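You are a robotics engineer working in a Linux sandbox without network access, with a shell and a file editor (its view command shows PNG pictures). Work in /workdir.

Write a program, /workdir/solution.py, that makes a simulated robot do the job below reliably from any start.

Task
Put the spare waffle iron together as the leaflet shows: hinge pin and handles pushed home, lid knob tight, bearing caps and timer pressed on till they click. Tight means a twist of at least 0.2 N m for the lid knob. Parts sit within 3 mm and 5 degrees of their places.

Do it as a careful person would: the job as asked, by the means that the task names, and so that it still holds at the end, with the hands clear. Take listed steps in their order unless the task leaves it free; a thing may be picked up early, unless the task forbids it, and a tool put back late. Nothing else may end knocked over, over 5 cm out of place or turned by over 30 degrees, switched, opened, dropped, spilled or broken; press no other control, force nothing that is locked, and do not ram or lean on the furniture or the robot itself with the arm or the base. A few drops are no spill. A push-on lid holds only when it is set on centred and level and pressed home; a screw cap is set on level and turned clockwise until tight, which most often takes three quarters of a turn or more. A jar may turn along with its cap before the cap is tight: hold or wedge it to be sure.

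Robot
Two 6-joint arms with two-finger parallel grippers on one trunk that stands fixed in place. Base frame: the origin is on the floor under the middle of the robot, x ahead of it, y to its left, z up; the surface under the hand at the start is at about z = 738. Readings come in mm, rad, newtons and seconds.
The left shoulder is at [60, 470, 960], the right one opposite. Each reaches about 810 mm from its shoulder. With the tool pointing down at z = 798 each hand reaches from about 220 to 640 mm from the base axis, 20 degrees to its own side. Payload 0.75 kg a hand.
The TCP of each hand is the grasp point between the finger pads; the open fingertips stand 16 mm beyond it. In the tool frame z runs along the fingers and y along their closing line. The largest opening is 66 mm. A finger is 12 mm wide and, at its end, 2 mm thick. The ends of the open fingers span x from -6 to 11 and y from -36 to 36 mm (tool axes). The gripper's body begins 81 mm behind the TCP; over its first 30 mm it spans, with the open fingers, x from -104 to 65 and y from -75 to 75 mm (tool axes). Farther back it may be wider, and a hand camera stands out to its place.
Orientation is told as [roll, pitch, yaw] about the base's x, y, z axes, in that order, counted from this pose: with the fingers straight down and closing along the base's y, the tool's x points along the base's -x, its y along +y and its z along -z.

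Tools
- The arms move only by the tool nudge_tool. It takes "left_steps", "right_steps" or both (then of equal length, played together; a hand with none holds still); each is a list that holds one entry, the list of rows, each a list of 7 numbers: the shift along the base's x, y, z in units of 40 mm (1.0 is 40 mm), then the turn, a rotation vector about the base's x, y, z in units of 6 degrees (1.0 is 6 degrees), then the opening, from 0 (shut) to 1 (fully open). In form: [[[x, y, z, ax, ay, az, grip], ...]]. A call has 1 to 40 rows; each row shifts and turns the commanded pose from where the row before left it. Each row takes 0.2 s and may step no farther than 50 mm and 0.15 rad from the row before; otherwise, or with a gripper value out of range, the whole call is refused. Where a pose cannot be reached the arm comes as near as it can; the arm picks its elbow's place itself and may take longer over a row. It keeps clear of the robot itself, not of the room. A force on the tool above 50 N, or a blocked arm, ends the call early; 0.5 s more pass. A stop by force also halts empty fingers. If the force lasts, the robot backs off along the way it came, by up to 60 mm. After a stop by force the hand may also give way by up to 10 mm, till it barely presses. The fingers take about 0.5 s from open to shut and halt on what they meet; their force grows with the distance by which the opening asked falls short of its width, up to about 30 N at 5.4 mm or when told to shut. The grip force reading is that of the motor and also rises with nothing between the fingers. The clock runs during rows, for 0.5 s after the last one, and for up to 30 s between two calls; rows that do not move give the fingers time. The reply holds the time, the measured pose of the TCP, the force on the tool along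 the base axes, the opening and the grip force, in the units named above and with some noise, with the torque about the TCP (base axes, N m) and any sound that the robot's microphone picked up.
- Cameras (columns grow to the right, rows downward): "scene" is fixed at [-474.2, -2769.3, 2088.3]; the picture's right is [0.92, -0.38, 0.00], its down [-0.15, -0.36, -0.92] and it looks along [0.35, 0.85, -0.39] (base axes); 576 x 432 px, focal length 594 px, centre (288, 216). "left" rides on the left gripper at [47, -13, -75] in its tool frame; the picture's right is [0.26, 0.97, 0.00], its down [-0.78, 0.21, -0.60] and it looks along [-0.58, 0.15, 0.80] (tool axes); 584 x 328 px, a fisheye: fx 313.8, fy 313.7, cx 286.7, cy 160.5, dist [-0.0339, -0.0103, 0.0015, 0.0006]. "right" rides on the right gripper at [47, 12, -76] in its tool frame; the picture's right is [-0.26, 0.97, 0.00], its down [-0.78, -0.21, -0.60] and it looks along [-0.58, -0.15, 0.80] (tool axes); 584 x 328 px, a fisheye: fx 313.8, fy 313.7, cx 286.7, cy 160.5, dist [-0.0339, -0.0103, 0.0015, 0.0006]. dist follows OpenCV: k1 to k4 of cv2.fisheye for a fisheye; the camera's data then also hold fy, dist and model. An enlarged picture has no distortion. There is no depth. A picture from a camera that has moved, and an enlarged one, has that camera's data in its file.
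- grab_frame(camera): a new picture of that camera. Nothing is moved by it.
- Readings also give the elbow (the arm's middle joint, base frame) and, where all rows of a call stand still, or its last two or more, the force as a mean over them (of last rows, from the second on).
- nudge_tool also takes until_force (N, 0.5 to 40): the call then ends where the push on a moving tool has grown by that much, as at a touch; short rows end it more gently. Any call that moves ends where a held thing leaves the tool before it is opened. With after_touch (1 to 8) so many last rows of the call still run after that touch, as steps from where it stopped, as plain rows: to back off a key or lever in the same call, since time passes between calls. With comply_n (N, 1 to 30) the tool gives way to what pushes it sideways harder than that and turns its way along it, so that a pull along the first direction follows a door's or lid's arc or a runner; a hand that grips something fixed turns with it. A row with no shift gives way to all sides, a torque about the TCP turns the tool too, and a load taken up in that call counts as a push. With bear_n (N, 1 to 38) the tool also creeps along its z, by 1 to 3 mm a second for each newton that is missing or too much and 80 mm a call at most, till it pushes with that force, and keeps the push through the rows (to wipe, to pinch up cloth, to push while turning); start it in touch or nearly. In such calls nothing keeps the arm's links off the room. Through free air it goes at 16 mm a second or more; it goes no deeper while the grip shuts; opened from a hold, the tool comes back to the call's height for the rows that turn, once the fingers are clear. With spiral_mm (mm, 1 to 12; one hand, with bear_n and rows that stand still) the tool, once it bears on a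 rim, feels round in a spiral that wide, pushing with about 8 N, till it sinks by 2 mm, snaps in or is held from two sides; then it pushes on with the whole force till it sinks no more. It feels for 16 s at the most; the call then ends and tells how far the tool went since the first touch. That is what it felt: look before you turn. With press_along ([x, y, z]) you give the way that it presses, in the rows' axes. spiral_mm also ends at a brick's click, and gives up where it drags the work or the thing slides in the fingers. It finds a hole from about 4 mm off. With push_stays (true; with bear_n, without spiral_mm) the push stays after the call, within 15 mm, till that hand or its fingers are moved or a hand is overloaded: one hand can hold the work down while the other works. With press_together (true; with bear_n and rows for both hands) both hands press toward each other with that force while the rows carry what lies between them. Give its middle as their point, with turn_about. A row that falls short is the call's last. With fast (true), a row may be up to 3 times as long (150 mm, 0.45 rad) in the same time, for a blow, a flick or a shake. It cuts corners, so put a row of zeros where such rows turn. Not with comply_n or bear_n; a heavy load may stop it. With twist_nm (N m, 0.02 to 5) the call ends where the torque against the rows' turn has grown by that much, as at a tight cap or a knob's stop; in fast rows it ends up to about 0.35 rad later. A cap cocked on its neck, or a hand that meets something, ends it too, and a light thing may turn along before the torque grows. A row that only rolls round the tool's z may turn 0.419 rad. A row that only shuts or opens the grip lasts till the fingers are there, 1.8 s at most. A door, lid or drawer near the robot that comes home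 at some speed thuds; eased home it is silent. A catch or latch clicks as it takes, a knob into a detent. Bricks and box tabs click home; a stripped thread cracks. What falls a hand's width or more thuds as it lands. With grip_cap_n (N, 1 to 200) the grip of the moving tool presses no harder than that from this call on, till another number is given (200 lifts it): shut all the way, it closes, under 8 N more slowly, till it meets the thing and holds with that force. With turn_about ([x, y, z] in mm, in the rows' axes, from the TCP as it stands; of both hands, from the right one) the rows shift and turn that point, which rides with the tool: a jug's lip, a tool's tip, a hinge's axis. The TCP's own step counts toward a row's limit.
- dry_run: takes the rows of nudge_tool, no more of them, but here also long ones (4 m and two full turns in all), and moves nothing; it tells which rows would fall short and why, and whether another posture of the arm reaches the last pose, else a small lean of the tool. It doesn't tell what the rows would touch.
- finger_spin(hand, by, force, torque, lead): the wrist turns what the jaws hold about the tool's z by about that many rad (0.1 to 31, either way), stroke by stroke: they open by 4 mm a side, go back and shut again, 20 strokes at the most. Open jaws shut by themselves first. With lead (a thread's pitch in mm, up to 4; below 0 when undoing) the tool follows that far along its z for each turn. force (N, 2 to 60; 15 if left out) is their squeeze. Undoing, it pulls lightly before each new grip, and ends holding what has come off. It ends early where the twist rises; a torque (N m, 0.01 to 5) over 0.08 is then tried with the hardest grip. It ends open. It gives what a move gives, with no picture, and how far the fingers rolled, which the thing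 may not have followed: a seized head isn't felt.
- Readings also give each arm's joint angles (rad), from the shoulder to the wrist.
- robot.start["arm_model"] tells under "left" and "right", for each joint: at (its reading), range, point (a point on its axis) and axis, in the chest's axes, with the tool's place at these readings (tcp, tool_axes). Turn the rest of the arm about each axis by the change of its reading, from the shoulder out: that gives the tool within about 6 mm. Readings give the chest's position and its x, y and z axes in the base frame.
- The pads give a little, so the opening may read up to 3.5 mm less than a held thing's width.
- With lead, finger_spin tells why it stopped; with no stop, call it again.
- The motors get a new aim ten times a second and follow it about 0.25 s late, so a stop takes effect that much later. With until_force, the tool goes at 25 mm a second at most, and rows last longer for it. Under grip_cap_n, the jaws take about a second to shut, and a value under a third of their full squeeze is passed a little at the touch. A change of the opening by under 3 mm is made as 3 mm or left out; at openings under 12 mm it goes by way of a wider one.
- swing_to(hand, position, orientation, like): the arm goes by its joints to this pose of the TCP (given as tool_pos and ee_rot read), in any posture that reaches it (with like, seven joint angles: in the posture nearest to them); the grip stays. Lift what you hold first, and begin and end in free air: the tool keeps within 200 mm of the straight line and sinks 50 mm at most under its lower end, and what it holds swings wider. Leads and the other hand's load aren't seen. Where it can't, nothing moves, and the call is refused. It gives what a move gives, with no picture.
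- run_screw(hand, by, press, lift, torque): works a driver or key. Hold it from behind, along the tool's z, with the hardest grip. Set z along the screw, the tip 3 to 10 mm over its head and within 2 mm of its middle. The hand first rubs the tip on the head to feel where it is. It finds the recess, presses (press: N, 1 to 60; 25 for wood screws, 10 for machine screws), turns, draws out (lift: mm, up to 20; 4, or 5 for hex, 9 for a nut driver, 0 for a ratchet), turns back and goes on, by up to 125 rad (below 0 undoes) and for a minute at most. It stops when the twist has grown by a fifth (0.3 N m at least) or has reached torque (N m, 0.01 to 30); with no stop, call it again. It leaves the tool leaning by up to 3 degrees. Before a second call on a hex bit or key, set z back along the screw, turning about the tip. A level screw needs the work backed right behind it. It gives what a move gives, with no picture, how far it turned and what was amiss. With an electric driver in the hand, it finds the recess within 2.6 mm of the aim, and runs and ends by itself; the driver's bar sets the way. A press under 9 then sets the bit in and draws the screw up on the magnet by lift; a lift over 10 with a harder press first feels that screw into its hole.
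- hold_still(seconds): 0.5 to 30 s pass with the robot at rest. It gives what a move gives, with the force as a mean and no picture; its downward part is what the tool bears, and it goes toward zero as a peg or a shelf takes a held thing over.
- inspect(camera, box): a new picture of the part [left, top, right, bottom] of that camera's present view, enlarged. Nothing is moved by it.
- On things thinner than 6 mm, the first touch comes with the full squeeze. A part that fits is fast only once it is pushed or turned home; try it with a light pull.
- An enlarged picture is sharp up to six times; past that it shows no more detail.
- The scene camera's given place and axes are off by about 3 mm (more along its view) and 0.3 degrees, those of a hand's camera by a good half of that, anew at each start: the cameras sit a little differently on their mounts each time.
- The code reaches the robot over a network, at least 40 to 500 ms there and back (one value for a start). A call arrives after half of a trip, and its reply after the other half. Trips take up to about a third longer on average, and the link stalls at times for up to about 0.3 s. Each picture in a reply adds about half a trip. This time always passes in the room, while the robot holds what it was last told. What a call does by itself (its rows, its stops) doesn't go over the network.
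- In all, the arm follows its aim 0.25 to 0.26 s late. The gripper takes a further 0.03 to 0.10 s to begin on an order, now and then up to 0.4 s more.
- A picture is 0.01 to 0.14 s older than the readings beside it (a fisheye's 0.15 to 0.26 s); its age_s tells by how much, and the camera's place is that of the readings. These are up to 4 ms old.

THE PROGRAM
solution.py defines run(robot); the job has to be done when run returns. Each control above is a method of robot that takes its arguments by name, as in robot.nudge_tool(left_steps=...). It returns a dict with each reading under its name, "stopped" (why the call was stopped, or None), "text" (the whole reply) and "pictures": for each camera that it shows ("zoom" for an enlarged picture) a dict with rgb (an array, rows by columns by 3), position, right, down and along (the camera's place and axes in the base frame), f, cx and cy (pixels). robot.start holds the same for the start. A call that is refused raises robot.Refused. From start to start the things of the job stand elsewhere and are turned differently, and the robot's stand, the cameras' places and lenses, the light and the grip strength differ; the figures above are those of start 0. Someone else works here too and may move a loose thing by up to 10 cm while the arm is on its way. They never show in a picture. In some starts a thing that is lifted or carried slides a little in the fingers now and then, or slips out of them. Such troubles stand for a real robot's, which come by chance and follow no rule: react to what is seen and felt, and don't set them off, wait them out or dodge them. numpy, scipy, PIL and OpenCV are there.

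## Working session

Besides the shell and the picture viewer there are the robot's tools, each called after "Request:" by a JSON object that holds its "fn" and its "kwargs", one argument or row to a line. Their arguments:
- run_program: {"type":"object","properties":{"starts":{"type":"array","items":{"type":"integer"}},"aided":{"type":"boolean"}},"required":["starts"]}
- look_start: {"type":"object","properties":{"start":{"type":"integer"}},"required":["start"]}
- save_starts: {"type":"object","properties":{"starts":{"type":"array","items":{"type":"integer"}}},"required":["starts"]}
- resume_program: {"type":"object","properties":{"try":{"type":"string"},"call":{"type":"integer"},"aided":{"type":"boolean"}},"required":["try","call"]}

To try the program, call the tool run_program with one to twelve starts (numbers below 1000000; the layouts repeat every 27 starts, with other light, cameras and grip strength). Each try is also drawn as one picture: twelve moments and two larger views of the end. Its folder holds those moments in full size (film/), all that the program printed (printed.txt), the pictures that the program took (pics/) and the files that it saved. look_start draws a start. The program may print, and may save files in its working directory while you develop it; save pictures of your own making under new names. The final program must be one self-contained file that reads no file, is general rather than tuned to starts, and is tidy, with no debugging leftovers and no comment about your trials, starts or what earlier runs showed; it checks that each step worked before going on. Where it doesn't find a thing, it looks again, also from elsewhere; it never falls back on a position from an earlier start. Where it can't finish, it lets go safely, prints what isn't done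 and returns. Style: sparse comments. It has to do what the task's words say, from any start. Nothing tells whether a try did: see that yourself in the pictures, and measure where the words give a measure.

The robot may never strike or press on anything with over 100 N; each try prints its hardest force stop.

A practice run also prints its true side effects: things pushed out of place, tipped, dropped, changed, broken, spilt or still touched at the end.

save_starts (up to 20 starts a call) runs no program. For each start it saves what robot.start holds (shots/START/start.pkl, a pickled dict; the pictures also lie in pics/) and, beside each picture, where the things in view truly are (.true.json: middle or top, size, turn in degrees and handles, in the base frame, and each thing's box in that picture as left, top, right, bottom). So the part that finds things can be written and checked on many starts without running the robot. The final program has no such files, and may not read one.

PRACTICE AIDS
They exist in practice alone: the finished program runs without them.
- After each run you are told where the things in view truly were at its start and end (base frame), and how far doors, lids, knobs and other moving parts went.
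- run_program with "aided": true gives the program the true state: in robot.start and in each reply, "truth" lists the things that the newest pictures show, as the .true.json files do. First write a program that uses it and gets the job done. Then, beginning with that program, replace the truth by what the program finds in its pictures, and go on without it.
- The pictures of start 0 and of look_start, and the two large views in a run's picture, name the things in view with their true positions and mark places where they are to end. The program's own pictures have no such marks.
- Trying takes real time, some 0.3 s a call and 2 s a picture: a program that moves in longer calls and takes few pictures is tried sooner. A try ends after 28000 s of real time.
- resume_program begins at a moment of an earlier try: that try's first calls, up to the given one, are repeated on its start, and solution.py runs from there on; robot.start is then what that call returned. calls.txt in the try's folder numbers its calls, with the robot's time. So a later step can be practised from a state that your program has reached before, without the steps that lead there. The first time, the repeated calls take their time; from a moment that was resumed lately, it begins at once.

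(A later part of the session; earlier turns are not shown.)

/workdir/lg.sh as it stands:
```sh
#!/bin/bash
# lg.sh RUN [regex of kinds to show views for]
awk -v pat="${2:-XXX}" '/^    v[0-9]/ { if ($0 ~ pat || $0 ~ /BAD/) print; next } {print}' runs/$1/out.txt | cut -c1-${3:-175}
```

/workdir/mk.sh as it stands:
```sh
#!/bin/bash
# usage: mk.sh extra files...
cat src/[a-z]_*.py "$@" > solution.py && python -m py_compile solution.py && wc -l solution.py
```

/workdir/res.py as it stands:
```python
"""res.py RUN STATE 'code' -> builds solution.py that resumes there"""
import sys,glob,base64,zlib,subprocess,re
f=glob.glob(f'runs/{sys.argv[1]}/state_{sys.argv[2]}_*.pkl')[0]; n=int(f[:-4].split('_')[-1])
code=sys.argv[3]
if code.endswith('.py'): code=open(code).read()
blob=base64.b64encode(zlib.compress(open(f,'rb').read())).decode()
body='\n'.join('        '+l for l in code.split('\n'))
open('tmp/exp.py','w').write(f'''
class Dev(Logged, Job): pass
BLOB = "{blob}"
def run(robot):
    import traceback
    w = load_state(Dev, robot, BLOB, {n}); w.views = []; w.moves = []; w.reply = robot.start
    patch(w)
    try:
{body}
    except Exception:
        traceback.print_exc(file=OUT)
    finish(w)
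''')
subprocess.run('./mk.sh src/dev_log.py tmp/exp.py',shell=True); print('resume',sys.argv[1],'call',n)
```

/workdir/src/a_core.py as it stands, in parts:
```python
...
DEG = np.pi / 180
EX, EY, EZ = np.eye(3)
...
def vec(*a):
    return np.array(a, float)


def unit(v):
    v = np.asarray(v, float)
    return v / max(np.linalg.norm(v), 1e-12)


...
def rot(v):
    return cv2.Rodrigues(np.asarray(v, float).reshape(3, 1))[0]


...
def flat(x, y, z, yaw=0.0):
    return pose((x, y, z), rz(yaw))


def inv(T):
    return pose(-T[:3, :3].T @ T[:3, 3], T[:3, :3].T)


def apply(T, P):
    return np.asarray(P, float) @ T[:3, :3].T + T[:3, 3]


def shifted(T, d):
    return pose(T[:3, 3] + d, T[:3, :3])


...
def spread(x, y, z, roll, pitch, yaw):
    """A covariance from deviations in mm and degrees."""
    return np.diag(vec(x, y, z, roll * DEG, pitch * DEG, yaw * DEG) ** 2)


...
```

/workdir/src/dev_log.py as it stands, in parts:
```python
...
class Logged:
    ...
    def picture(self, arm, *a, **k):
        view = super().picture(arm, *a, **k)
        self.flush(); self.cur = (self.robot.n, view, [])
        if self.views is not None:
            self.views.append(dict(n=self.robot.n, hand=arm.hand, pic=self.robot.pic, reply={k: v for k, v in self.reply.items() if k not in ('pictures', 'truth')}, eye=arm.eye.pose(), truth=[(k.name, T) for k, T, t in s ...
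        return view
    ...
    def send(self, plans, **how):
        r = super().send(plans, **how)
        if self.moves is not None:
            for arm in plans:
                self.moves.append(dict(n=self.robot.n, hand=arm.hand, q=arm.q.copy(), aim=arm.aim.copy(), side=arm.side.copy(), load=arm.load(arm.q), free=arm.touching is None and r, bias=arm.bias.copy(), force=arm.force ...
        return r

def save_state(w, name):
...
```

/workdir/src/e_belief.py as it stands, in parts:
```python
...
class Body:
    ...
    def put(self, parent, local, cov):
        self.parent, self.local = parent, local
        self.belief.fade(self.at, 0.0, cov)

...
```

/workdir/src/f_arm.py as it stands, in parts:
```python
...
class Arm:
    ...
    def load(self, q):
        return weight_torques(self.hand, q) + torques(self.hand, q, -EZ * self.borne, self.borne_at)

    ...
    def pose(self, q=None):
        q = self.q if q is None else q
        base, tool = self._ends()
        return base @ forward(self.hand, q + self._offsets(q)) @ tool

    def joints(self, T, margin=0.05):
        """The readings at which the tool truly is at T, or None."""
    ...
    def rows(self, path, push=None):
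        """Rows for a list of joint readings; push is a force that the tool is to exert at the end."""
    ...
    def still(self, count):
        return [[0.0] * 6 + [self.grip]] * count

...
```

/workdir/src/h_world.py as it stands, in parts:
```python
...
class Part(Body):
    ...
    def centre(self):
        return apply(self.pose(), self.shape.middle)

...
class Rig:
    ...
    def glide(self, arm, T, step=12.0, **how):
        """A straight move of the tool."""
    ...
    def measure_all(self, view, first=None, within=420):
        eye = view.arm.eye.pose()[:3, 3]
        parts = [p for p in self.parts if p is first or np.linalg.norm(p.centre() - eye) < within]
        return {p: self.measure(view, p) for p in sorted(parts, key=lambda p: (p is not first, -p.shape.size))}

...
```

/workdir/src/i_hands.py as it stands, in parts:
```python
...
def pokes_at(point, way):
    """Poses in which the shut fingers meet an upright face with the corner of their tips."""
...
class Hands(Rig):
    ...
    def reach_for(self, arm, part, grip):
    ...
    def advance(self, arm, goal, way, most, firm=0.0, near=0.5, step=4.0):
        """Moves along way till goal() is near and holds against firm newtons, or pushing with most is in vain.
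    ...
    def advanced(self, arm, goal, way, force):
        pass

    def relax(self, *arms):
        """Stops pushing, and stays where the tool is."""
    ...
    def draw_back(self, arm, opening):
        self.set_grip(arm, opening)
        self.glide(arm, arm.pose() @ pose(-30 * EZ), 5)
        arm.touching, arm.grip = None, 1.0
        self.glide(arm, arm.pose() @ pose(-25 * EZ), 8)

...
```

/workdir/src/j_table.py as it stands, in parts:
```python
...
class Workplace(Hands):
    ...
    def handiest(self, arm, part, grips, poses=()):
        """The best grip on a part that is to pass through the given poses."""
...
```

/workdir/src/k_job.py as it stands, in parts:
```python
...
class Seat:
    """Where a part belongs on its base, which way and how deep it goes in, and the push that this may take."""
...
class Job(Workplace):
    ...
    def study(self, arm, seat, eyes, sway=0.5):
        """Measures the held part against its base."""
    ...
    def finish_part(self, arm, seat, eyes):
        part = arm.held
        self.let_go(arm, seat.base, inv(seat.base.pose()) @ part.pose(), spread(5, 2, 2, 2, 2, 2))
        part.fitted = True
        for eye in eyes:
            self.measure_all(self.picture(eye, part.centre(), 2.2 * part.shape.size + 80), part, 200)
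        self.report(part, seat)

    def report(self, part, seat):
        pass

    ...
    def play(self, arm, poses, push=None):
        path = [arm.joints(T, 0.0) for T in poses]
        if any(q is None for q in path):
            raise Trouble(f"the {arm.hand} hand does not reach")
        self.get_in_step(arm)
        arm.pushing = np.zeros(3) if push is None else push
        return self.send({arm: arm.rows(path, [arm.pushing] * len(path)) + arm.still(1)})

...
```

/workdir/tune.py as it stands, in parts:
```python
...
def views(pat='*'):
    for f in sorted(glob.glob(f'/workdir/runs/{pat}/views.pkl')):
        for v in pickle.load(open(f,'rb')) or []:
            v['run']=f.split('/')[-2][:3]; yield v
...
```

```bash
cd /workdir; ./lg.sh 029_start24 "hinge" 170;  rm -f tmp/a.png; python - <<'E'
import pickle,cv2,numpy as np
V=[v for v in pickle.load(open('runs/029_start24/views.pkl','rb'))]
a=[v['pic']['rgb'] for v in V[:4]]
cv2.imwrite('tmp/a.png',np.vstack([np.hstack(a[:2]),np.hstack(a[2:])])[::-1,::-1,::-1])
E
```

```text
True [-115.04  -28.23  209.74]
    v746 l hinge pin     ok  m0.81 n101 s18.6 d(-1.1 0.1 1.4 | 1.0 1.3 2.1) err [ 0.32  0.97 -1.56] -1.7
   REPORT c746 hinge pin vs seat (0.8 -2.1 -0.4 | -1.9 -3.0 -1.8) truth [380.0, -10.0, 895.0] z[883.0, 907.0] yaw -84.0
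True [-121.97  -33.26  209.96]
    v750 r hinge pin     ok  m0.78 n 75 s12.7 d(0.9 -0.1 0.8 | 0.7 0.1 1.3) err [ 0.08  1.03 -1.53] -1.3
   REPORT c750 hinge pin vs seat (0.6 -2.3 -0.4 | -1.7 -2.9 -1.3) truth [380.0, -10.0, 895.0] z[883.0, 907.0] yaw -84.0
## saved seen 751
    v753 r hinge pin     ok  m0.85 n 86 s14.8 d(0.6 -0.6 -0.3 | -0.2 -1.8 0.9) err [-0.69  0.72 -1.55] -0.5
      adv c759 r F0.0 left 1.1 off (-0.5 -1.7 1.1 | -0.5 0.2 0.1) w36.0 f[ -8. -13.   0.] dq[-0.1  1.8 -1.5 -0.2  0.9  0.2]
      adv c760 r F0.0 left -1.6 off (0.8 0.7 -1.5 | -0.1 0.0 -0.2) w36.0 f[ -7. -12.   0.] dq[-0.   1.7 -1.7 -0.2  0.8  0.1]
      adv c762 r F0.0 left 2.0 off (2.0 -0.1 -0.1 | 0.1 0.0 0.1) w19.0 f[10. 18.  1.] dq[ 0.3  0.2 -1.  -0.3  0.9  0.7]
      adv c763 r F0.0 left 2.5 off (2.6 0.0 -0.1 | 0.1 0.0 0.1) w19.0 f[11. 20.  0.] dq[ 0.3  0.1 -0.8 -0.4  0.8  0.7]
      adv c764 r F0.0 left 2.9 off (2.9 0.1 0.0 | 0.1 0.0 0.1) w19.0 f[10. 21.  1.] dq[ 0.4  0.  -0.7 -0.4  0.7  0.8]
      adv c765 r F0.0 left 3.1 off (3.1 -0.1 -0.3 | 0.1 0.0 0.1) w19.0 f[12. 21.  0.] dq[ 0.4  0.1 -0.7 -0.4  0.8  0.8]
      adv c766 r F0.0 left 2.7 off (2.8 -0.1 0.0 | 0.1 0.1 0.1) w19.0 f[12. 21. -0.] dq[ 0.4  0.1 -0.7 -0.6  0.7  0.8]
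      adv c767 r F0.0 left 3.0 off (3.0 -0.3 -0.1 | 0.1 0.1 0.1) w19.0 f[11. 20.  1.] dq[ 0.4  0.1 -0.7 -0.6  0.7  0.8]
      adv c768 r F0.0 left 2.9 off (2.9 0.2 -0.0 | -0.0 0.2 -0.0) w19.0 f[11. 21. -0.] dq[ 0.4 -0.1 -0.3 -0.6  0.4  0.7]
      adv c769 r F0.0 left 2.8 off (2.9 -0.1 -0.1 | 0.1 0.1 -0.0) w19.0 f[11. 20. -1.] dq[ 0.4  0.  -0.6 -0.7  0.7  0.7]
      adv c770 r F0.0 left 3.7 off (3.7 -0.4 -0.2 | -0.2 -0.2 -0.0) w19.0 f[11. 19.  0.] dq[ 0.4 -0.1 -0.5 -0.3  0.5  0.6]
      adv c771 r F0.0 left 3.5 off (3.6 -0.6 -0.3 | -0.2 -0.3 0.1) w19.0 f[10. 20.  0.] dq[ 0.3  0.  -0.7 -0.2  0.7  0.6]
   REPORT c772 hinge pin vs seat (0.7 -2.6 -0.4 | -1.8 -3.5 -0.4) truth [364.0, -12.0, 894.0] z[884.0, 905.0] yaw -85.0
```

View /workdir/tmp/a.png

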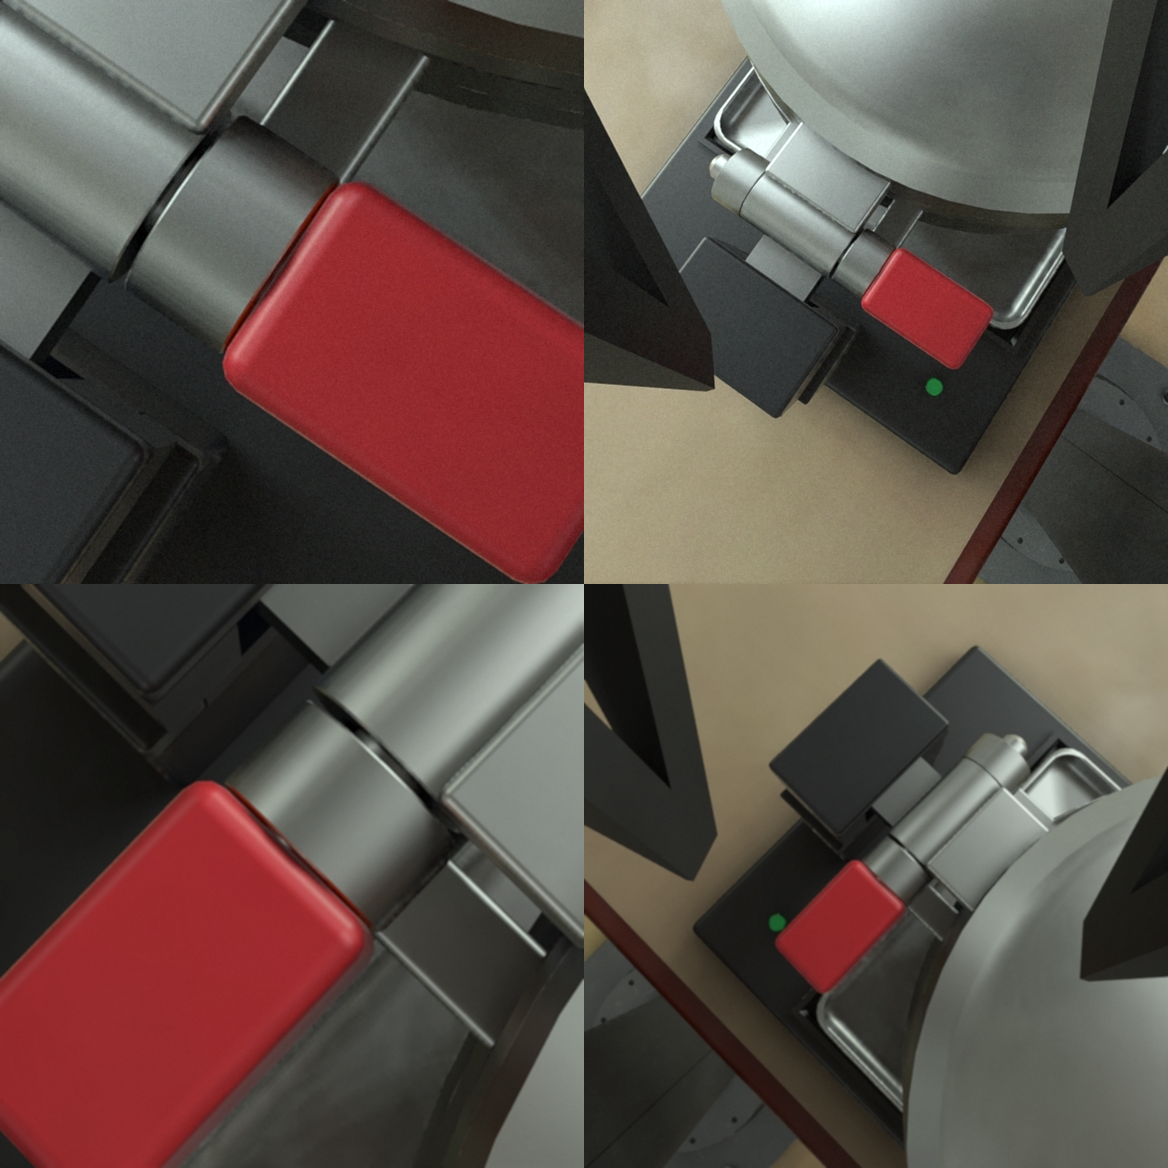

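```bash
cd /workdir; for r in 018 019 020; do echo == $r; ./lg.sh ${r}_start24 "XX" 135 | sed -n '/take handle/,$p' | grep -v "adv c[0-9]* l" | cut -c1-135 | tail -42; done
```

```text
== 018
== take handle right c502 r 537 tilt 0 slant 0
      adv c509 r F0.0 left -0.2 off (0.2 -0.6 -0.2 | -0.1 0.3 0.0) w40.0 f[-2. -1.  4.] dq[-0.   0.5  1.2  0.7 -0.8 -0.3]
   held w22.8 (-0.5 -0.2 -1.0 | 1.3 1.3 0.2)
      adv c524 r F0.0 left 71.4 off (8.3 -70.9 0.2 | 0.0 -0.3 0.1) w22.8 f[ 8.  1. -3.] dq[ 0.4 -1.1  0.9  0.1 -0.8  0.5]
      adv c525 r F0.0 left 68.3 off (7.1 -67.9 0.3 | -0.1 -0.1 0.0) w22.8 f[1. 0. 0.] dq[ 0.4 -0.4  0.7  0.2 -0.7  0.3]
      adv c526 r F0.0 left 67.7 off (7.8 -67.3 -0.4 | -0.1 -0.1 0.0) w22.8 f[-10.  -3.   3.] dq[ 0.8  0.4  0.5  0.2 -0.6  0.8]
      adv c527 r F2.0 left 67.2 off (7.6 -66.8 -0.5 | 0.3 0.0 -0.3) w22.8 f[ 1. -6.  3.] dq[ 1.6 -0.1  0.7  1.2 -0.7  0.7]
      adv c528 r F4.7 left 54.3 off (5.5 -54.0 -0.4 | 1.3 0.2 -0.3) w22.8 f[ 6. -3. -2.] dq[ 1.3 -0.8  0.9  1.4 -0.7  0. ]
      adv c529 r F4.7 left 46.0 off (4.2 -45.8 -0.4 | 1.7 0.2 -1.0) w22.8 f[-3. -6. -2.] dq[ 2.2 -0.2  0.2  1.  -0.6  0.4]
      adv c530 r F4.7 left 37.2 off (3.4 -37.1 -0.1 | 2.0 0.4 -1.3) w22.8 f[-10.  -9.   2.] dq[ 2.3  0.4  0.4  0.6 -0.8  0.4]
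      adv c531 r F4.7 left 31.9 off (3.3 -31.7 0.0 | 1.7 0.4 -1.7) w22.8 f[ -7. -11.   4.] dq[ 2.7  0.4  0.4  0.9 -0.8  0.3]
      adv c532 r F4.7 left 21.9 off (2.3 -21.8 0.6 | 2.1 0.2 -1.5) w22.8 f[-7. -7.  2.] dq[ 2.2  0.5  0.3  0.5 -0.6  0.1]
      adv c533 r F4.7 left 12.7 off (0.8 -12.7 0.6 | 1.9 0.2 -1.3) w22.8 f[-8. -9.  4.] dq[ 2.2  0.6  0.2  0.8 -0.6  0.2]
      adv c534 r F4.7 left -5.5 off (-2.2 5.3 1.1 | 2.3 0.1 -1.0) w22.8 f[-7. -5.  2.] dq[ 1.   0.6  0.2  0.4 -0.3 -0.4]
    v535 r frame         BAD m0.17 n134 s 1.8 d(0.4 -0.0 -0.0 | 0.0 -0.0 0.0) err [  0.88 -25.15  -1.96] -0.1
    v536 l bearing cap   BAD m0.31 n162 s 6.3 d(0.4 -0.1 0.2 | 0.2 -0.2 0.1) err [  1.25 -25.19  -1.43] -0.5
    v536 l frame         BAD m0.08 n 37 s 0.2 d(0.0 0.1 0.0 | -0.0 -0.0 0.0) err [  0.88 -25.17  -1.96] -0.1
    v541 r bearing cap   BAD m0.32 n163 s 6.6 d(-0.1 -0.9 0.1 | -0.1 -0.1 -0.2) err [  1.25 -25.19  -1.45] -0.5
   REPORT c542 handle vs seat (-7.0 -0.6 -0.0 | 0.6 -1.7 -1.1) truth [425.0, -332.0, 875.0] z[865.0, 885.0] yaw -85.0
## saved s7 542
== 019
== take handle right c502 r 537 tilt 0 slant 0
      adv c509 r F0.0 left 0.5 off (0.3 -1.2 0.5 | -0.2 0.0 0.1) w40.0 f[1. 0. 3.] dq[ 0.1  0.7  1.   0.6 -0.4 -0.1]
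   held w22.8 (-0.1 -0.2 -0.2 | 1.3 1.1 0.4)
      adv c533 r F0.0 left 70.3 off (8.2 -69.8 -0.1 | 0.2 -0.1 -0.2) w22.8 f[-3. -0.  2.] dq[ 0.3  0.1  0.6  0.3 -0.7 -0. ]
      adv c534 r F0.0 left 68.2 off (7.1 -67.8 -0.0 | 0.2 0.0 -0.3) w22.8 f[-2. -1. -0.] dq[ 0.4 -0.1  0.7  0.  -0.5 -0.1]
      adv c535 r F0.0 left 67.2 off (6.9 -66.8 -0.0 | 0.2 0.0 -0.3) w22.8 f[-4. -1.  1.] dq[ 0.6  0.2  0.6  0.  -0.6  0.1]
      adv c536 r F0.0 left 67.1 off (6.9 -66.7 -0.1 | 0.2 0.0 -0.6) w22.8 f[-8. -2.  3.] dq[ 0.7  0.4  0.5 -0.  -0.7 -0.1]
      adv c537 r F1.5 left 66.7 off (7.3 -66.3 -0.2 | 0.4 0.3 -0.4) w22.8 f[-10.  -5.   2.] dq[ 1.3  0.2  0.5  0.8 -1.   0. ]
      adv c538 r F3.2 left 58.2 off (6.7 -57.8 -0.3 | 1.2 0.2 -0.2) w22.8 f[11. -2. -4.] dq[ 1.2 -1.2  0.9  1.1 -0.9  0.2]
      adv c539 r F3.2 left 56.6 off (6.6 -56.2 -0.2 | 1.4 0.3 -0.6) w22.8 f[ 9. -5. -7.] dq[ 2.3 -1.4  0.9  0.9 -1.   1. ]
      adv c540 r F3.2 left 56.2 off (6.3 -55.8 -0.2 | 1.4 0.3 -0.9) w22.8 f[ 9. -5. -6.] dq[ 2.5 -1.4  0.8  0.8 -1.   0.9]
      adv c541 r F5.2 left 55.9 off (6.1 -55.5 -0.2 | 1.4 0.3 -1.0) w22.8 f[ 8. -9. -7.] dq[ 3.3 -1.4  0.7  2.2 -1.   1. ]
      adv c542 r F7.5 left 55.6 off (6.2 -55.3 -0.2 | 2.2 0.4 -1.5) w22.8 f[  8. -14.  -6.] dq[ 4.6 -1.3  0.6  2.8 -0.9  1.3]
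      adv c543 r F10.1 left 55.1 off (5.8 -54.8 0.1 | 3.4 0.9 -2.6) w22.8 f[  1. -20.  -8.] dq[ 6.2 -1.4  0.4  3.2 -1.2  1.5]
   !! call 544 nudge_tool {'heard': 'pop'}
      adv c544 r F13.1 left 9.9 off (-1.8 -10.1 1.9 | 6.3 1.0 -1.0) w22.8 f[ 8. -6. -6.] dq[ 2.2 -1.3  0.5  1.8 -0.7 -0.3]
      adv c545 r F13.1 left 3.9 off (-0.3 -4.0 1.0 | 5.1 1.5 -2.8) w23.0 f[-11. -27.   1.] dq[ 7.4  0.3  0.   3.1 -1.2  2.5]
   !! call 546 nudge_tool {'stopped': 'stopped in row 9 (right hand): the arm was blocked; the commanded pose is now the measured one',
      adv c546 r F13.1 left 4.9 off (0.9 -4.8 0.9 | 7.7 2.3 -3.0) w23.0 f[ 1.  0. -0.] dq[ 0.2 -0.4  0.5  0.4 -0.7 -0.2]
   !! call 547 nudge_tool {'stops so far': 1}
   !! call 548 nudge_tool {'stops so far': 1}
   !! call 549 swing_to {'stops so far': 1}
   !! call 550 nudge_tool {'stops so far': 1}
   !! call 551 nudge_tool {'stops so far': 1}
    v552 l drip pan      BAD m0.39 n 40 s 5.4 d(0.4 0.1 -0.3 | -0.1 0.1 -0.1) err [-0.55 -0.32 -2.5 ] -0.5
    v552 l bearing cap   BAD m0.38 n208 s18.7 d(0.1 -0.7 -0.0 | 0.2 -1.1 0.1) err [ 0.4  -5.13 -7.43] -0.2
    v553 r housing       BAD m0.61 n264 s75.9 d(-0.5 -0.1 3.1 | 0.3 0.4 -0.1) err [ 0.56 -2.76 -0.28] -0.1
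   REPORT c553 handle vs seat (2.6 -0.7 0.3 | -1.4 -0.4 -1.0) truth [426.0, -344.0, 874.0] z[863.0, 885.0] yaw -84.0
   !! call 554 nudge_tool {'stops so far': 1}
   !! call 555 nudge_tool {'stops so far': 1}
   !! call 556 nudge_tool {'stops so far': 1}
   !! call 557 swing_to {'stops so far': 1}
   !! call 558 nudge_tool {'stops so far': 1}
   !! call 559 nudge_tool {'stops so far': 1}
   REPORT c561 handle vs seat (7.1 0.2 -0.2 | 0.5 -1.9 -0.3) truth [428.0, -349.0, 875.0] z[865.0, 885.0] yaw -84.0
## saved s7 561
== 020
      adv c528 r F0.0 left 35.1 off (3.8 -34.8 -0.6 | -0.0 -0.0 -0.1) w22.8 f[-8. -3.  2.] dq[ 0.6  0.4  0.3  0.3 -0.4  0.2]
      adv c529 r F0.0 left 34.9 off (3.6 -34.7 -0.5 | -0.1 0.2 -0.3) w22.8 f[-5. -2.  0.] dq[ 0.8  0.   0.4  0.3 -0.7  0.1]
      adv c530 r F2.0 left 25.6 off (3.3 -25.4 -0.5 | 0.5 -0.2 0.9) w22.8 f[ 8.  1. -3.] dq[ 0.3 -0.8  0.6  0.2 -0.6  0.1]
      adv c531 r F2.0 left 20.6 off (1.8 -20.5 -0.3 | 0.4 0.0 0.6) w22.8 f[-2. -1. -4.] dq[ 0.9 -0.7  0.3 -0.  -0.5  0.7]
      adv c532 r F2.0 left 16.7 off (1.5 -16.6 -0.3 | 0.1 -0.1 -0.2) w22.8 f[-2. -3.  0.] dq[ 0.9 -0.1  0.2  0.3 -0.4 -0.2]
      adv c533 r F2.0 left 15.2 off (1.5 -15.1 -0.0 | 0.1 0.0 0.0) w22.8 f[-10.  -6.   3.] dq[ 1.3  0.5  0.3  0.3 -0.6  0.3]
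      adv c534 r F2.0 left 15.1 off (1.9 -14.9 -0.1 | 0.1 0.0 0.0) w22.8 f[-11.  -5.   4.] dq[ 1.5  0.5  0.4  0.3 -0.6  0.5]
      adv c535 r F4.0 left 13.5 off (1.7 -13.4 0.1 | 0.1 0.0 -0.1) w22.8 f[-1. -5.  3.] dq[ 2.   0.1  0.5  0.8 -0.7  0.3]
      adv c536 r F4.0 left 13.3 off (1.7 -13.2 0.1 | 0.1 0.0 -0.1) w22.8 f[ 1. -6.  4.] dq[ 2.2  0.   0.7  0.8 -0.8  0.5]
   REPORT c543 handle vs seat (42.7 0.3 0.2 | 0.4 -0.3 -0.2) truth [432.0, -383.0, 874.0] z[863.0, 885.0] yaw -84.0
## saved tip 561
      adv c562 r F0.0 left 44.7 off (5.3 -44.4 -0.5 | 0.0 -0.1 -0.1) w0.0 f[ 2. -1.  3.] dq[0.5 0.8 0.3 0.  0.5 0.2]
      adv c563 r F0.0 left 43.7 off (5.7 -43.4 0.4 | 0.1 -0.2 -0.1) w0.0 f[11. -4. -4.] dq[ 0.6 -0.9  0.5  0.   0.1  0.4]
      adv c564 r F1.5 left 38.4 off (5.3 -38.0 1.5 | 0.2 -0.3 0.4) w0.0 f[ 8. -2. -5.] dq[ 0.6 -0.7  0.4  0.1  0.2  0.4]
      adv c565 r F1.5 left 32.5 off (4.1 -32.2 1.3 | 0.2 -0.3 0.7) w0.0 f[12. -4. -4.] dq[ 0.5 -0.7  0.4  0.2  0.2  0.5]
      adv c566 r F1.5 left 26.8 off (3.6 -26.5 1.7 | 0.2 -0.3 0.7) w0.0 f[12. -3. -4.] dq[ 0.6 -0.7  0.5  0.2  0.1  0.5]
      adv c567 r F1.5 left 20.3 off (2.8 -20.1 1.7 | 0.2 -0.2 0.7) w0.0 f[12. -3. -4.] dq[ 0.4 -0.7  0.5  0.3  0.   0.4]
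      adv c568 r F1.5 left 13.8 off (2.2 -13.6 1.3 | 0.1 -0.3 0.6) w0.0 f[12. -3. -4.] dq[ 0.4 -0.7  0.4  0.3  0.3  0.3]
      adv c569 r F1.5 left 7.4 off (2.1 -7.2 1.6 | 0.1 -0.4 0.8) w0.0 f[12. -2. -4.] dq[ 0.4 -0.8  0.6  0.3  0.2  0.5]
      adv c570 r F1.5 left 4.0 off (1.5 -3.9 1.9 | 0.2 -0.4 0.2) w0.0 f[12. -4. -4.] dq[ 1.  -0.7  0.4  0.1  0.2  0.5]
      adv c571 r F1.5 left 3.9 off (1.4 -3.8 1.4 | 0.1 -0.4 -0.2) w0.0 f[12. -4. -4.] dq[ 1.4 -0.7  0.3  0.3  0.3  0.5]
      adv c572 r F3.1 left 3.5 off (0.9 -3.4 0.6 | 0.1 -0.3 -0.4) w0.0 f[10. -6. -2.] dq[ 2.  -0.1  0.2  0.3  0.7  0.5]
      adv c573 r F5.0 left 3.4 off (-0.1 -3.4 0.6 | 0.1 -0.1 -0.4) w0.0 f[ 2. -8.  0.] dq[2.8 0.4 0.1 0.6 0.8 0.4]
      truth [('housing', [409.0, -164.0, 880.0]), ('handle', [427.0, -343.0, 875.0]), ('bearing cap', [390.0, 25.0, 871.0]), ('bearing 
      adv c575 r F7.0 left 3.3 off (-0.1 -3.4 0.4 | 0.1 0.1 -0.5) w0.0 f[ -2. -10.   3.] dq[ 3.5  0.9 -0.   0.9  0.8  0.2]
      truth [('housing', [409.0, -164.0, 880.0]), ('handle', [427.0, -343.0, 875.0]), ('bearing cap', [390.0, 25.0, 871.0]), ('bearing 
      adv c577 r F9.2 left 3.3 off (-0.6 -3.4 -1.7 | 0.2 0.4 -0.4) w0.0 f[ -6. -12.   1.] dq[ 4.4  0.7 -0.1  1.4  1.1  0.2]
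      truth [('housing', [408.0, -164.0, 880.0]), ('handle', [427.0, -343.0, 875.0]), ('bearing cap', [390.0, 25.0, 871.0]), ('bearing 
      adv c579 r F11.6 left 3.3 off (-0.0 -3.3 2.7 | 0.3 -0.4 -0.3) w0.0 f[  9. -17.  -5.] dq[ 5.3 -0.3 -0.2  1.6  1.3  0.6]
      truth [('housing', [408.0, -164.0, 880.0]), ('handle', [427.0, -343.0, 875.0]), ('bearing cap', [390.0, 25.0, 871.0]), ('bearing 
   !! call 581 nudge_tool {'heard': 'pop'}
      adv c581 r F14.2 left 1.7 off (-1.5 -1.9 -0.5 | 0.8 0.5 -0.1) w0.0 f[ -7. -19.   1.] dq[ 6.3  0.7 -0.1  1.9  1.   0.6]
      adv c582 r F14.2 left 2.1 off (-1.0 -2.2 2.9 | 0.7 0.2 -0.5) w0.0 f[ 12. -21.  -4.] dq[ 6.6 -0.5  0.4  1.9  1.   0.4]
      truth [('housing', [408.0, -163.0, 880.0]), ('handle', [426.0, -342.0, 874.0]), ('bearing cap', [390.0, 27.0, 874.0]), ('bearing 
      adv c584 r F17.2 left 1.9 off (-1.4 -2.1 2.2 | 0.7 0.4 -0.5) w0.0 f[  4. -23.   3.] dq[7.6 0.8 0.4 2.4 1.4 0.3]
      truth [('housing', [408.0, -162.0, 881.0]), ('handle', [426.0, -342.0, 874.0]), ('bearing cap', [390.0, 27.0, 875.0]), ('bearing 
   !! call 586 nudge_tool {'stopped': 'stopped in row 6 (right hand): the arm was blocked; the commanded pose is now the measured one'}
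      adv c586 r F20.4 left -1.0 off (-3.1 0.7 0.3 | 1.0 0.9 -0.1) w0.0 f[ -1. -26.   1.] dq[ 0.3  0.1 -0.2 -0.1  0.3  0.1]
    v594 l drip pan      BAD m0.36 n 30 s 2.9 d(0.4 0.0 -0.2 | -0.1 0.0 -0.1) err [-0.77  0.42 -2.47] -0.1
    v594 l bearing cap   BAD m0.19 n195 s 2.1 d(0.0 -0.5 0.1 | -0.2 0.1 0.3) err [ 1.96 -9.49 -9.34] 0.1
   REPORT c597 handle vs seat (-3.5 0.3 -0.1 | -1.2 0.2 0.5) truth [426.0, -339.0, 873.0] z[862.0, 884.0] yaw -85.0
## saved s7 597
```

```bash
cd /workdir; for r in 021 022; do echo == $r; ./lg.sh ${r}_start24 "XX" 210 | grep -v "adv c[0-9]* l" | tail -48 | cut -c1-190; sed -n '/^def run(robot/,$p' runs/${r}_start24/solution.py | cut -c1-200 | sed -n '5,40p'; done
```

```text
== 021
left_contact_force: [2.0, 0.5, 3.4]
left_mean force: [-18.81, 39.42, 14.01]
left_moment: [0.07, -0.04, -0.09]
left_gripper_width: 48.0
left_grasp_force: 33.0
left_joint angles: [0.716, 0.489, 0.0, 1.625, 0.852, 0.623, -1.286]
left_elbow: [206.1, 342.9, 1197.0]
right_tool_pos: [442.7, -411.7, 880.9]
right_ee_rot: [0.035, 0.651, -1.552]
right_contact_force: [-1.3, -0.3, 0.3]
right_mean force: [12.42, -24.62, -4.08]
right_moment: [-0.04, -0.05, -0.08]
right_gripper_width: 0.0
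right_grasp_force: 25.8
right_joint angles: [-0.164, 0.312, 0.0, 1.934, 0.733, 1.119, 0.991]
right_elbow: [206.9, -494.1, 1227.3]
left joints allow a turn about the tool's z of: [1.745, -4.363]
right joints allow a turn about the tool's z of: [1.92, -4.014]
chest position: [-0.1, 0.3, 959.9]
chest axes: [[1.0, 0.0, 0.0002], [0.0, 1.0
    (443.9 -414.3 880.5 | 177.6 -37.5 90.2) (408.9 41.2 883.5 | 178.9 38.9 94.8) [ 12.42 -24.62  -4.08] [-18.81  39.42  14.01]
      truth together 30 {'frame': array([ 418., -139.,  801.]), 'housing': array([ 421., -180.,  880.]), 'handle': array([ 431., -360.,  875.])} 221.27756377319946
   !! call 642 nudge_tool {'stopped': 'stopped in row 11 (right hand): the arm was blocked (hand on something outside); the commanded pose is now the measured one'}
38 time: 1153.2
left_tool_pos: [465.9, 34.7, 893.2]
left_ee_rot: [0.031, -0.71, -1.386]
left_contact_force: [10.6, -7.4, 2.1]
left_mean force: [-12.56, 22.99, 7.6]
left_moment: [0.12, 0.16, -0.35]
left_gripper_width: 48.0
left_grasp_force: 33.0
left_joint angles: [0.688, 0.59, 0.0, 1.435, 0.716, 0.644, -1.166]
left_elbow: [227.0, 333.1, 1176.0]
right_tool_pos: [454.5, -420.0, 879.1]
right_ee_rot: [0.061, 0.607, -1.655]
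right_contact_force: [-2.3, 0.3, -0.3]
right_mean force: [7.75, -15.05, 0.18]
right_moment: [-0.1, -0.16, -0.12]
right_gripper_width: 0.0
right_grasp_force: 25.1
right_joint angles: [-0.166, 0.293, 0.0, 1.951, 0.738, 1.021, 1.07]
right_elbow: [202.1, -494.0, 1229.9]
left joints allow a turn about the tool's z of: [1.92, -4.189]
right joints allow a turn about the tool's z of: [1.92, -4.014]
chest position: [-0.1, 0.2, 959.9]
chest axes: [[1.0, 0.0, 0.0001], [0.0, 1.0, 0.0], [
    (455.5 -422.9 878.8 | 176.1 -35.0 84.3) (458.3 31.8 884.8 | 174.5 37.8 94.5) [  7.75 -15.05   0.18] [-12.56  22.99   7.6 ]
      truth together 38 {'frame': array([ 454., -150.,  801.]), 'housing': array([ 452., -191.,  880.]), 'handle': array([ 443., -371.,  875.])} 221.22485955050706
    try:
        arm, brace = w.right, w.left
        seat = Seat(w.housing, flat(220, 0, 11), 67, 33, -EX, (-37, 0, 10)); way = seat.way()
        part = [p for p in w.of_kind(HANDLE) if p.fitted][0]
        def truth(tag):
            w.picture(arm)
            t = {k.name: np.array(t['centre']) for k, _, t in w.robot.truth if k in (HANDLE, HOUSING, FRAME) and t['centre'][2] > 790}
            say('      truth', tag, t, np.linalg.norm((t['handle'] - t['housing'])[:2]) + 41)
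        T = inv(part.pose()) @ shifted(arm.pose(), 8 * way)
        def poke(most):
            arm.touching = part
            w.advance(arm, lambda: seat.pose(-3) @ T, way, most, most, step=3.0)
            truth('poked'); w.relax(arm)
        def pull():
            part.local = seat.local; part.loosen(spread(3, 1, 1, 1, 1, 1))
            w.glide(arm, shifted(arm.pose(), -20 * way), 5); arm.touching = None
            w.set_grip(arm, 66)
            g = [g for g in every_grip(HANDLE) if g.T[0, 0] > 0.99 and g.T[2, 2] < 0][0]
            w.make_way(arm, part.pose() @ g.T @ pose(-50 * EZ))
            w.frame.loosen(lying(w.frame.local, 3, 1)); w.measure_all(w.picture(arm), w.housing, 300)
            arm.grip = 40 / 66
            w.glide(arm, part.pose() @ g.T, 4); w.settle(arm, lambda: part.pose() @ g.T)
            arm.touching = part; w.set_grip(arm, 0)
            goal = shifted(arm.pose(), -12 * way)
            w.advance(arm, lambda: goal, -way, 1.0, 0, step=3.0)
            truth('pulled'); w.relax(arm); w.draw_back(arm, 40)
            part.loosen(spread(8, 1, 1, 1, 1, 1)); w.frame.loosen(lying(w.frame.local, 5, 1)); w.measure_all(w.picture(arm), w.housing, 300); w.report(part, seat)
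        w.send({brace: brace.rows([brace.q] * 2, [-5 * EZ, -10 * EZ])}); brace.pushing = -10 * EZ
        poke(4)
        pull()
        w.set_grip(arm, 0)
        w.travel(arm, shifted(part.pose() @ T, -15 * way)); w.settle(arm, lambda: shifted(part.pose() @ T, -6 * way))
        poke(0)
        w.relax(brace); w.draw_back(brace, 66)
        w.frame.loosen(lying(w.frame.local, 2, 1)); w.measure_all(w.picture(brace), w.frame)
        w.set_grip(brace, 0)
== 022
      truth 190 {'frame': array([ 404., -124.,  801.]), 'housing': array([ 409., -164.,  880.]), 'handle': array([ 427., -348.,  875.])} 225.87833837418594
      adv c606 r F0.0 left 2.5 off (-0.3 2.5 3.1 | 0.1 0.2 0.2) w0.0 f[11.  5. -2.] dq[ 0.1 -0.6  0.4 -0.5 -0.2  0.1]
      tip [190.48  -0.06  29.9 ]
      truth 193 {'frame': array([ 404., -124.,  801.]), 'housing': array([ 409., -164.,  880.]), 'handle': array([ 427., -351.,  875.])} 228.8643127366132
      adv c608 r F0.0 left 2.6 off (-0.3 2.5 2.8 | 0.1 0.2 0.2) w0.0 f[12.  4. -2.] dq[ 0.1 -0.7  0.3 -0.5 -0.1  0.1]
      tip [193.41  -0.06  29.6 ]
      truth 196 {'frame': array([ 404., -124.,  801.]), 'housing': array([ 409., -164.,  880.]), 'handle': array([ 427., -354.,  875.])} 231.85072700935672
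      adv c610 r F0.0 left 3.0 off (0.2 3.0 2.5 | 0.1 0.2 0.2) w0.0 f[13.  6. -2.] dq[ 0.1 -0.8  0.5 -0.5 -0.1  0. ]
      tip [195.99   0.48  29.31]
      truth 199 {'frame': array([ 404., -124.,  801.]), 'housing': array([ 409., -164.,  880.]), 'handle': array([ 428., -357.,  875.])} 234.93297811357408
      adv c618 r F0.0 left 25.2 off (2.7 -25.1 0.3 | 0.1 0.1 -0.0) w0.0 f[ 2. -0. -0.] dq[ 0.4  0.3 -0.   0.   0.6  0.4]
      adv c619 r F0.0 left 23.3 off (2.3 -23.2 0.1 | 0.2 0.2 0.0) w0.0 f[10. -2. -4.] dq[ 0.6 -0.5  0.1  0.1  0.1  0.6]
      adv c620 r F0.0 left 21.2 off (2.6 -21.0 -0.3 | 0.1 0.1 0.0) w0.0 f[11. -3. -4.] dq[ 0.5 -0.6  0.1  0.1  0.3  0.6]
      adv c621 r F0.0 left 19.1 off (2.0 -19.0 -0.7 | 0.2 0.1 0.0) w0.0 f[13. -2. -5.] dq[ 0.6 -0.6  0.  -0.   0.3  0.7]
      adv c622 r F0.0 left 16.5 off (1.9 -16.4 -0.4 | 0.2 0.2 0.1) w0.0 f[11. -2. -5.] dq[ 0.5 -0.6  0.1  0.   0.1  0.6]
      adv c623 r F0.0 left 14.1 off (1.6 -14.0 0.1 | 0.1 0.1 0.1) w0.0 f[12. -3. -3.] dq[ 0.5 -0.5  0.1  0.1  0.2  0.6]
      adv c624 r F0.0 left 11.6 off (1.4 -11.5 -0.2 | 0.1 0.2 0.1) w0.0 f[12. -3. -5.] dq[ 0.5 -0.6  0.1  0.1  0.1  0.5]
      adv c625 r F0.0 left 9.7 off (1.6 -9.6 -0.2 | 0.1 0.2 0.0) w0.0 f[11. -2. -3.] dq[ 0.6 -0.6  0.2  0.1  0.1  0.5]
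      adv c626 r F0.0 left 9.6 off (1.6 -9.5 -0.5 | -0.0 0.2 -0.1) w0.0 f[12. -4. -4.] dq[ 0.8 -0.6  0.2  0.3  0.2  0.5]
      adv c627 r F2.0 left 9.7 off (1.5 -9.6 0.5 | -0.0 0.1 -0.2) w0.0 f[ 8. -4. -5.] dq[ 1.4 -0.4  0.1  0.4  0.4  0.1]
      truth poked {'frame': array([ 404., -124.,  801.]), 'housing': array([ 408., -164.,  880.]), 'handle': array([ 426., -343.,  875.])} 220.90275150758535
      adv c635 r F0.0 left 9.0 off (-1.3 -0.4 9.0 | -0.1 0.0 0.0) w0.0 f[4. 2. 4.] dq[ 0.3  0.9 -0.  -0.3  0.2  0.3]
      adv c636 r F0.0 left 6.5 off (-1.1 -0.3 6.5 | -0.1 0.1 0.0) w0.0 f[-4. -3.  4.] dq[ 0.2  0.9 -0.5 -0.3 -0.   0.3]
      adv c637 r F0.0 left 6.7 off (0.2 -0.1 6.7 | 0.1 -0.2 -0.0) w0.0 f[-2. -2.  8.] dq[ 0.3  1.1 -0.2 -0.3 -0.2  0.3]
      adv c638 r F2.0 left 6.7 off (0.3 0.0 6.7 | 0.2 -0.2 0.2) w0.0 f[-4. -2.  9.] dq[ 0.4  1.2 -0.1 -0.4 -0.1  0.6]
stem top at 26.642563358809138
      truth before {'frame': array([ 404., -124.,  801.]), 'housing': array([ 409., -164.,  880.]), 'handle': array([ 427., -343.,  875.])} 220.90275150758535
      adv c646 r F0.0 left 0.3 off (0.8 0.4 2.5 | 0.1 -0.1 0.0) w0.0 f[10.  5. -4.] dq[ 0.3 -0.7  0.2 -0.6  0.2  0.6]
      tip [180.66   0.87  29.16]
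      truth 181 {'frame': array([ 404., -124.,  801.]), 'housing': array([ 409., -164.,  880.]), 'handle': array([ 427., -343.,  875.])} 220.90275150758535
      adv c648 r F0.0 left 1.0 off (1.6 1.2 3.6 | 0.1 -0.2 0.0) w0.0 f[10.  5. -2.] dq[ 0.3 -0.7  0.5 -0.6  0.1  0.5]
      tip [182.95   1.78  30.26]
      truth 184 {'frame': array([ 404., -124.,  801.]), 'housing': array([ 409., -164.,  880.]), 'handle': array([ 427., -344.,  875.])} 221.89776118017602
      adv c650 r F0.0 left 1.2 off (1.0 1.3 3.5 | 0.1 -0.1 0.0) w0.0 f[12.  7. -2.] dq[ 0.2 -0.7  0.5 -0.6 -0.   0.4]
      tip [185.83   1.15  30.17]
      truth 187 {'frame': array([ 404., -124.,  801.]), 'housing': array([ 409., -164.,  880.]), 'handle': array([ 427., -346.,  875.])} 223.8879438344693
      adv c652 r F0.0 left 1.2 off (0.7 1.2 4.2 | 0.1 -0.1 0.1) w0.0 f[11.  5. -2.] dq[ 0.2 -0.6  0.4 -0.6 -0.1  0.5]
      tip [188.82   0.84  30.88]
      truth 190 {'frame': array([ 404., -124.,  801.]), 'housing': array([ 409., -164.,  880.]), 'handle': array([ 428., -349.,  875.])} 226.9731163367437
      adv c654 r F0.0 left 0.7 off (0.8 0.8 3.5 | 0.0 -0.0 0.0) w0.0 f[12.  6. -2.] dq[ 0.3 -0.7  0.4 -0.6 -0.1  0.5]
      tip [192.26   0.86  30.19]
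      truth 193 {'frame': array([ 404., -124.,  801.]), 'housing': array([ 409., -164.,  880.]), 'handle': array([ 428., -353.,  875.])} 230.952625672824
      adv c656 r F0.0 left 1.0 off (0.6 1.1 3.5 | 0.0 -0.0 0.0) w0.0 f[11.  5. -1.] dq[ 0.2 -0.7  0.4 -0.6 -0.1  0.5]
      tip [194.97   0.68  30.09]
      truth 196 {'frame': array([ 404., -124.,  801.]), 'housing': array([ 409., -164.,  880.]), 'handle': array([ 428., -355.,  875.])} 232.94269978303421
      adv c658 r F0.0 left 1.0 off (0.3 1.1 3.4 | 0.0 -0.0 0.1) w0.0 f[10.  6. -2.] dq[ 0.2 -0.7  0.3 -0.6 -0.1  0.5]
      tip [197.98   0.47  30.  ]
      truth 199 {'frame': array([ 404., -124.,  801.]), 'housing': array([ 409., -164.,  880.]), 'handle': array([ 429., -359.,  875.])} 237.02295783912658
    try:
        arm, brace = w.right, w.left
        seat = Seat(w.housing, flat(221, 0, 11), 66, 33, -EX, (-37, 0, 10)); way = seat.way()
        part = [p for p in w.of_kind(HANDLE) if p.fitted][0]
        def truth(tag):
            w.picture(arm)
            t = {k.name: np.array(t['centre']) for k, _, t in w.robot.truth if k in (HANDLE, HOUSING, FRAME) and t['centre'][2] > 790}
            say('      truth', tag, t, np.linalg.norm((t['handle'] - t['housing'])[:2]) + 41 if 'handle' in t and 'housing' in t else '')
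        T = inv(part.pose()) @ shifted(arm.pose(), 8 * way)
        w.send({brace: brace.rows([brace.q] * 2, [-5 * EZ, -10 * EZ])}); brace.pushing = -10 * EZ
        for most in (9, -2):
            arm.touching = part
            w.advance(arm, lambda: seat.pose(-3) @ T, way, most, most, step=3.0)
            truth('poked'); w.relax(arm)
            part.local = seat.local
            w.glide(arm, shifted(arm.pose(), -20 * way), 5); arm.touching = None
            R = min((g.T[:3, :3] for g in grips_at((0, 0, 0), EX, 0, lean=0)), key=lambda R: w.stance(arm, w.housing.pose() @ pose((176, 0, 45), R)))
            at = lambda x, z: w.housing.pose() @ pose(vec(x, 0, z) - R @ TIP, R)
            w.travel(arm, at(176, 60)); w.measure_all(w.picture(arm), w.housing, 300)
            w.glide(arm, at(176, 34), 4); w.settle(arm, lambda: at(176, 33))
            arm.touching = part
            w.advance(arm, lambda: at(176, 20), -EZ, -2, 0, step=2.0)
            z = apply(inv(w.housing.pose()) @ arm.pose(), TIP)[2]; say('stem top at', z)
            w.relax(arm); arm.touching = None
            w.settle(arm, lambda: at(177, z + 2.3), 0.6, 5); truth('before')
            arm.touching = part
            last = arm.joints(at(177, z + 2.3))
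            for x in range(181, 202, 3):
                q = arm.joints(at(x, z + 2.3)); arm.last = last
                w.send({arm: arm.rows(list(np.linspace(last, q, 4)[1:])) + arm.still(1)}); last = q
                w.advanced(arm, lambda: at(x, z), -way, 0); say('      tip', apply(inv(w.housing.pose()) @ arm.pose(), TIP)); truth(x)
            w.glide(arm, shifted(arm.pose(), 30 * EZ), 5); arm.touching = None
            part.local = seat.local @ flat(17, 0, 0)
            w.travel(arm, shifted(part.pose() @ T, -20 * way)); w.settle(arm, lambda: shifted(part.pose() @ T, -8 * way))
        
    except Exception:
```

```bash
cd /workdir; cat > tmp/e.py <<'E'
seat = Seat(w.housing, flat(-116, -13, 30), 60, 25, EY, (0, 45, 10)); arm = w.right; pin = arm.held
way = seat.way(); eyes = [w.right, w.left]
goal = lambda: seat.pose() @ inv(pin.local)
left = lambda: (goal()[:3, 3] - arm.pose()[:3, 3]) @ way
w.relax(arm)
for shift, tilt, force in ((1.5, 0, 1.5), (1.5, 2, 2), (2.5, 3, 3), (1.5, 2, 7)):
    base = shifted(goal(), (2 - left()) * way); pivot = apply(w.housing.pose(), (-116, 0, 40)); u = unit(np.cross(way, EZ))
    poses = []
    for a in np.arange(1, 25) * np.pi / 6:
        d = (np.cos(a) * u + np.sin(a) * EZ) * min(1, a / 2, (4 * np.pi - a) / 2)
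        poses.append(pose(pivot, rot(tilt * DEG * d)) @ shifted(base, shift * d - pivot))
    w.play(arm, poses, force * way)
    w.advanced(arm, goal, way, force)
    w.study(arm, seat, eyes, 1.0); w.report(pin, seat)
w.relax(arm)
T0 = arm.pose(); last = arm.q
for d in range(2, 16, 2):
    q = arm.joints(shifted(T0, -d * way)); arm.last = last
    w.send({arm: arm.rows(list(np.linspace(last, q, 3)[1:])) + arm.still(1)}); last = q
    w.advanced(arm, lambda: shifted(T0, -d * way), -way, 0)
w.study(arm, seat, eyes, 1.0); w.report(pin, seat)
w.finish_part(arm, seat, eyes)
grip = w.handiest(arm, pin, pokes_at(vec(0, -50, 10), EY))
w.reach_for(arm, pin, grip)
w.advance(arm, lambda: seat.pose(-7) @ grip.T, way, 4, step=3)
w.relax(arm)
w.glide(arm, shifted(arm.pose(), -8 * way), 4)
w.draw_back(arm, 0)
pin.put(w.housing, seat.local, spread(0.5, 3, 0.5, 1, 3, 1))
w.measure_all(w.picture(arm, pin.centre(), 150), pin, 200); w.report(pin, seat)
save_state(w, 's11')
E
python res.py 026_start24 p6 tmp/e.py
```

```text
2389 solution.py
resume 026_start24 call 691
```

Request:
{"fn": "resume_program", "kwargs": {
  "try": "026_start24",
  "call": 691,
  "aided": true
}}

```text
start 24: the program ran to its end; ended at 1331 s after 50 calls; force stops 0; side effects: none; picture: runs/030_start24/film.png
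truly, at the start (base frame, mm): waffle iron frame middle [633.0, -211.0, 801.0], turned -84.0 degrees; drip pan middle [691.0, -685.0, 765.0], turned -79.0 degrees; bearing block middle [437.0, -111.0, 769.0], turned -101.0 degrees; bearing block middle [483.0, -187.0, 769.0], turned -83.0 degrees; iron housing middle [367.0, 201.0, 774.0], turned -83.0 degrees; eared waffle grid middle [614.0, 105.0, 762.0], turned -84.0 degrees; bossed waffle grid middle [598.0, 346.0, 778.0], turned -77.0 degrees; iron lid middle [440.0, -622.0, 772.0], turned -85.0 degrees; hinge pin middle [359.0, -319.0, 759.0], turned -109.0 degrees; iron handle middle [478.0, -350.0, 759.0], turned -101.0 degrees; iron handle middle [589.0, -448.0, 759.0], turned -9.0 degrees; bearing cap middle [454.0, -45.0, 767.0], turned -74.0 degrees; bearing cap middle [315.0, -118.0, 767.0], turned -178.0 degrees; lid knob middle [429.0, -172.0, 760.0], turned 180.0 degrees; clip-on timer middle [705.0, -468.0, 759.0], turned -68.0 degrees
truly, at the end (base frame, mm): waffle iron frame middle [408.0, -122.0, 801.0], turned -86.0 degrees; drip pan middle [409.0, -121.0, 783.0], turned 94.0 degrees; bearing block middle [397.0, 28.0, 861.0], turned -86.0 degrees; iron housing middle [412.0, -163.0, 880.0], turned -86.0 degrees; eared waffle grid middle [408.0, -122.0, 872.0], turned -85.0 degrees; bossed waffle grid middle [408.0, -123.0, 907.0], turned 156.0 degrees; iron lid middle [412.0, -185.0, 908.0], turned -86.0 degrees; hinge pin middle [387.0, -8.0, 895.0], turned -86.0 degrees; iron handle middle [395.0, -717.0, 759.0], turned 97.0 degrees; iron handle middle [589.0, -448.0, 759.0], turned -9.0 degrees; bearing cap middle [397.0, 28.0, 871.0], turned -86.0 degrees; bearing cap middle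 [420.0, -271.0, 871.0], turned -85.0 degrees; clip-on timer middle [705.0, -468.0, 759.0], turned -68.0 degrees
```

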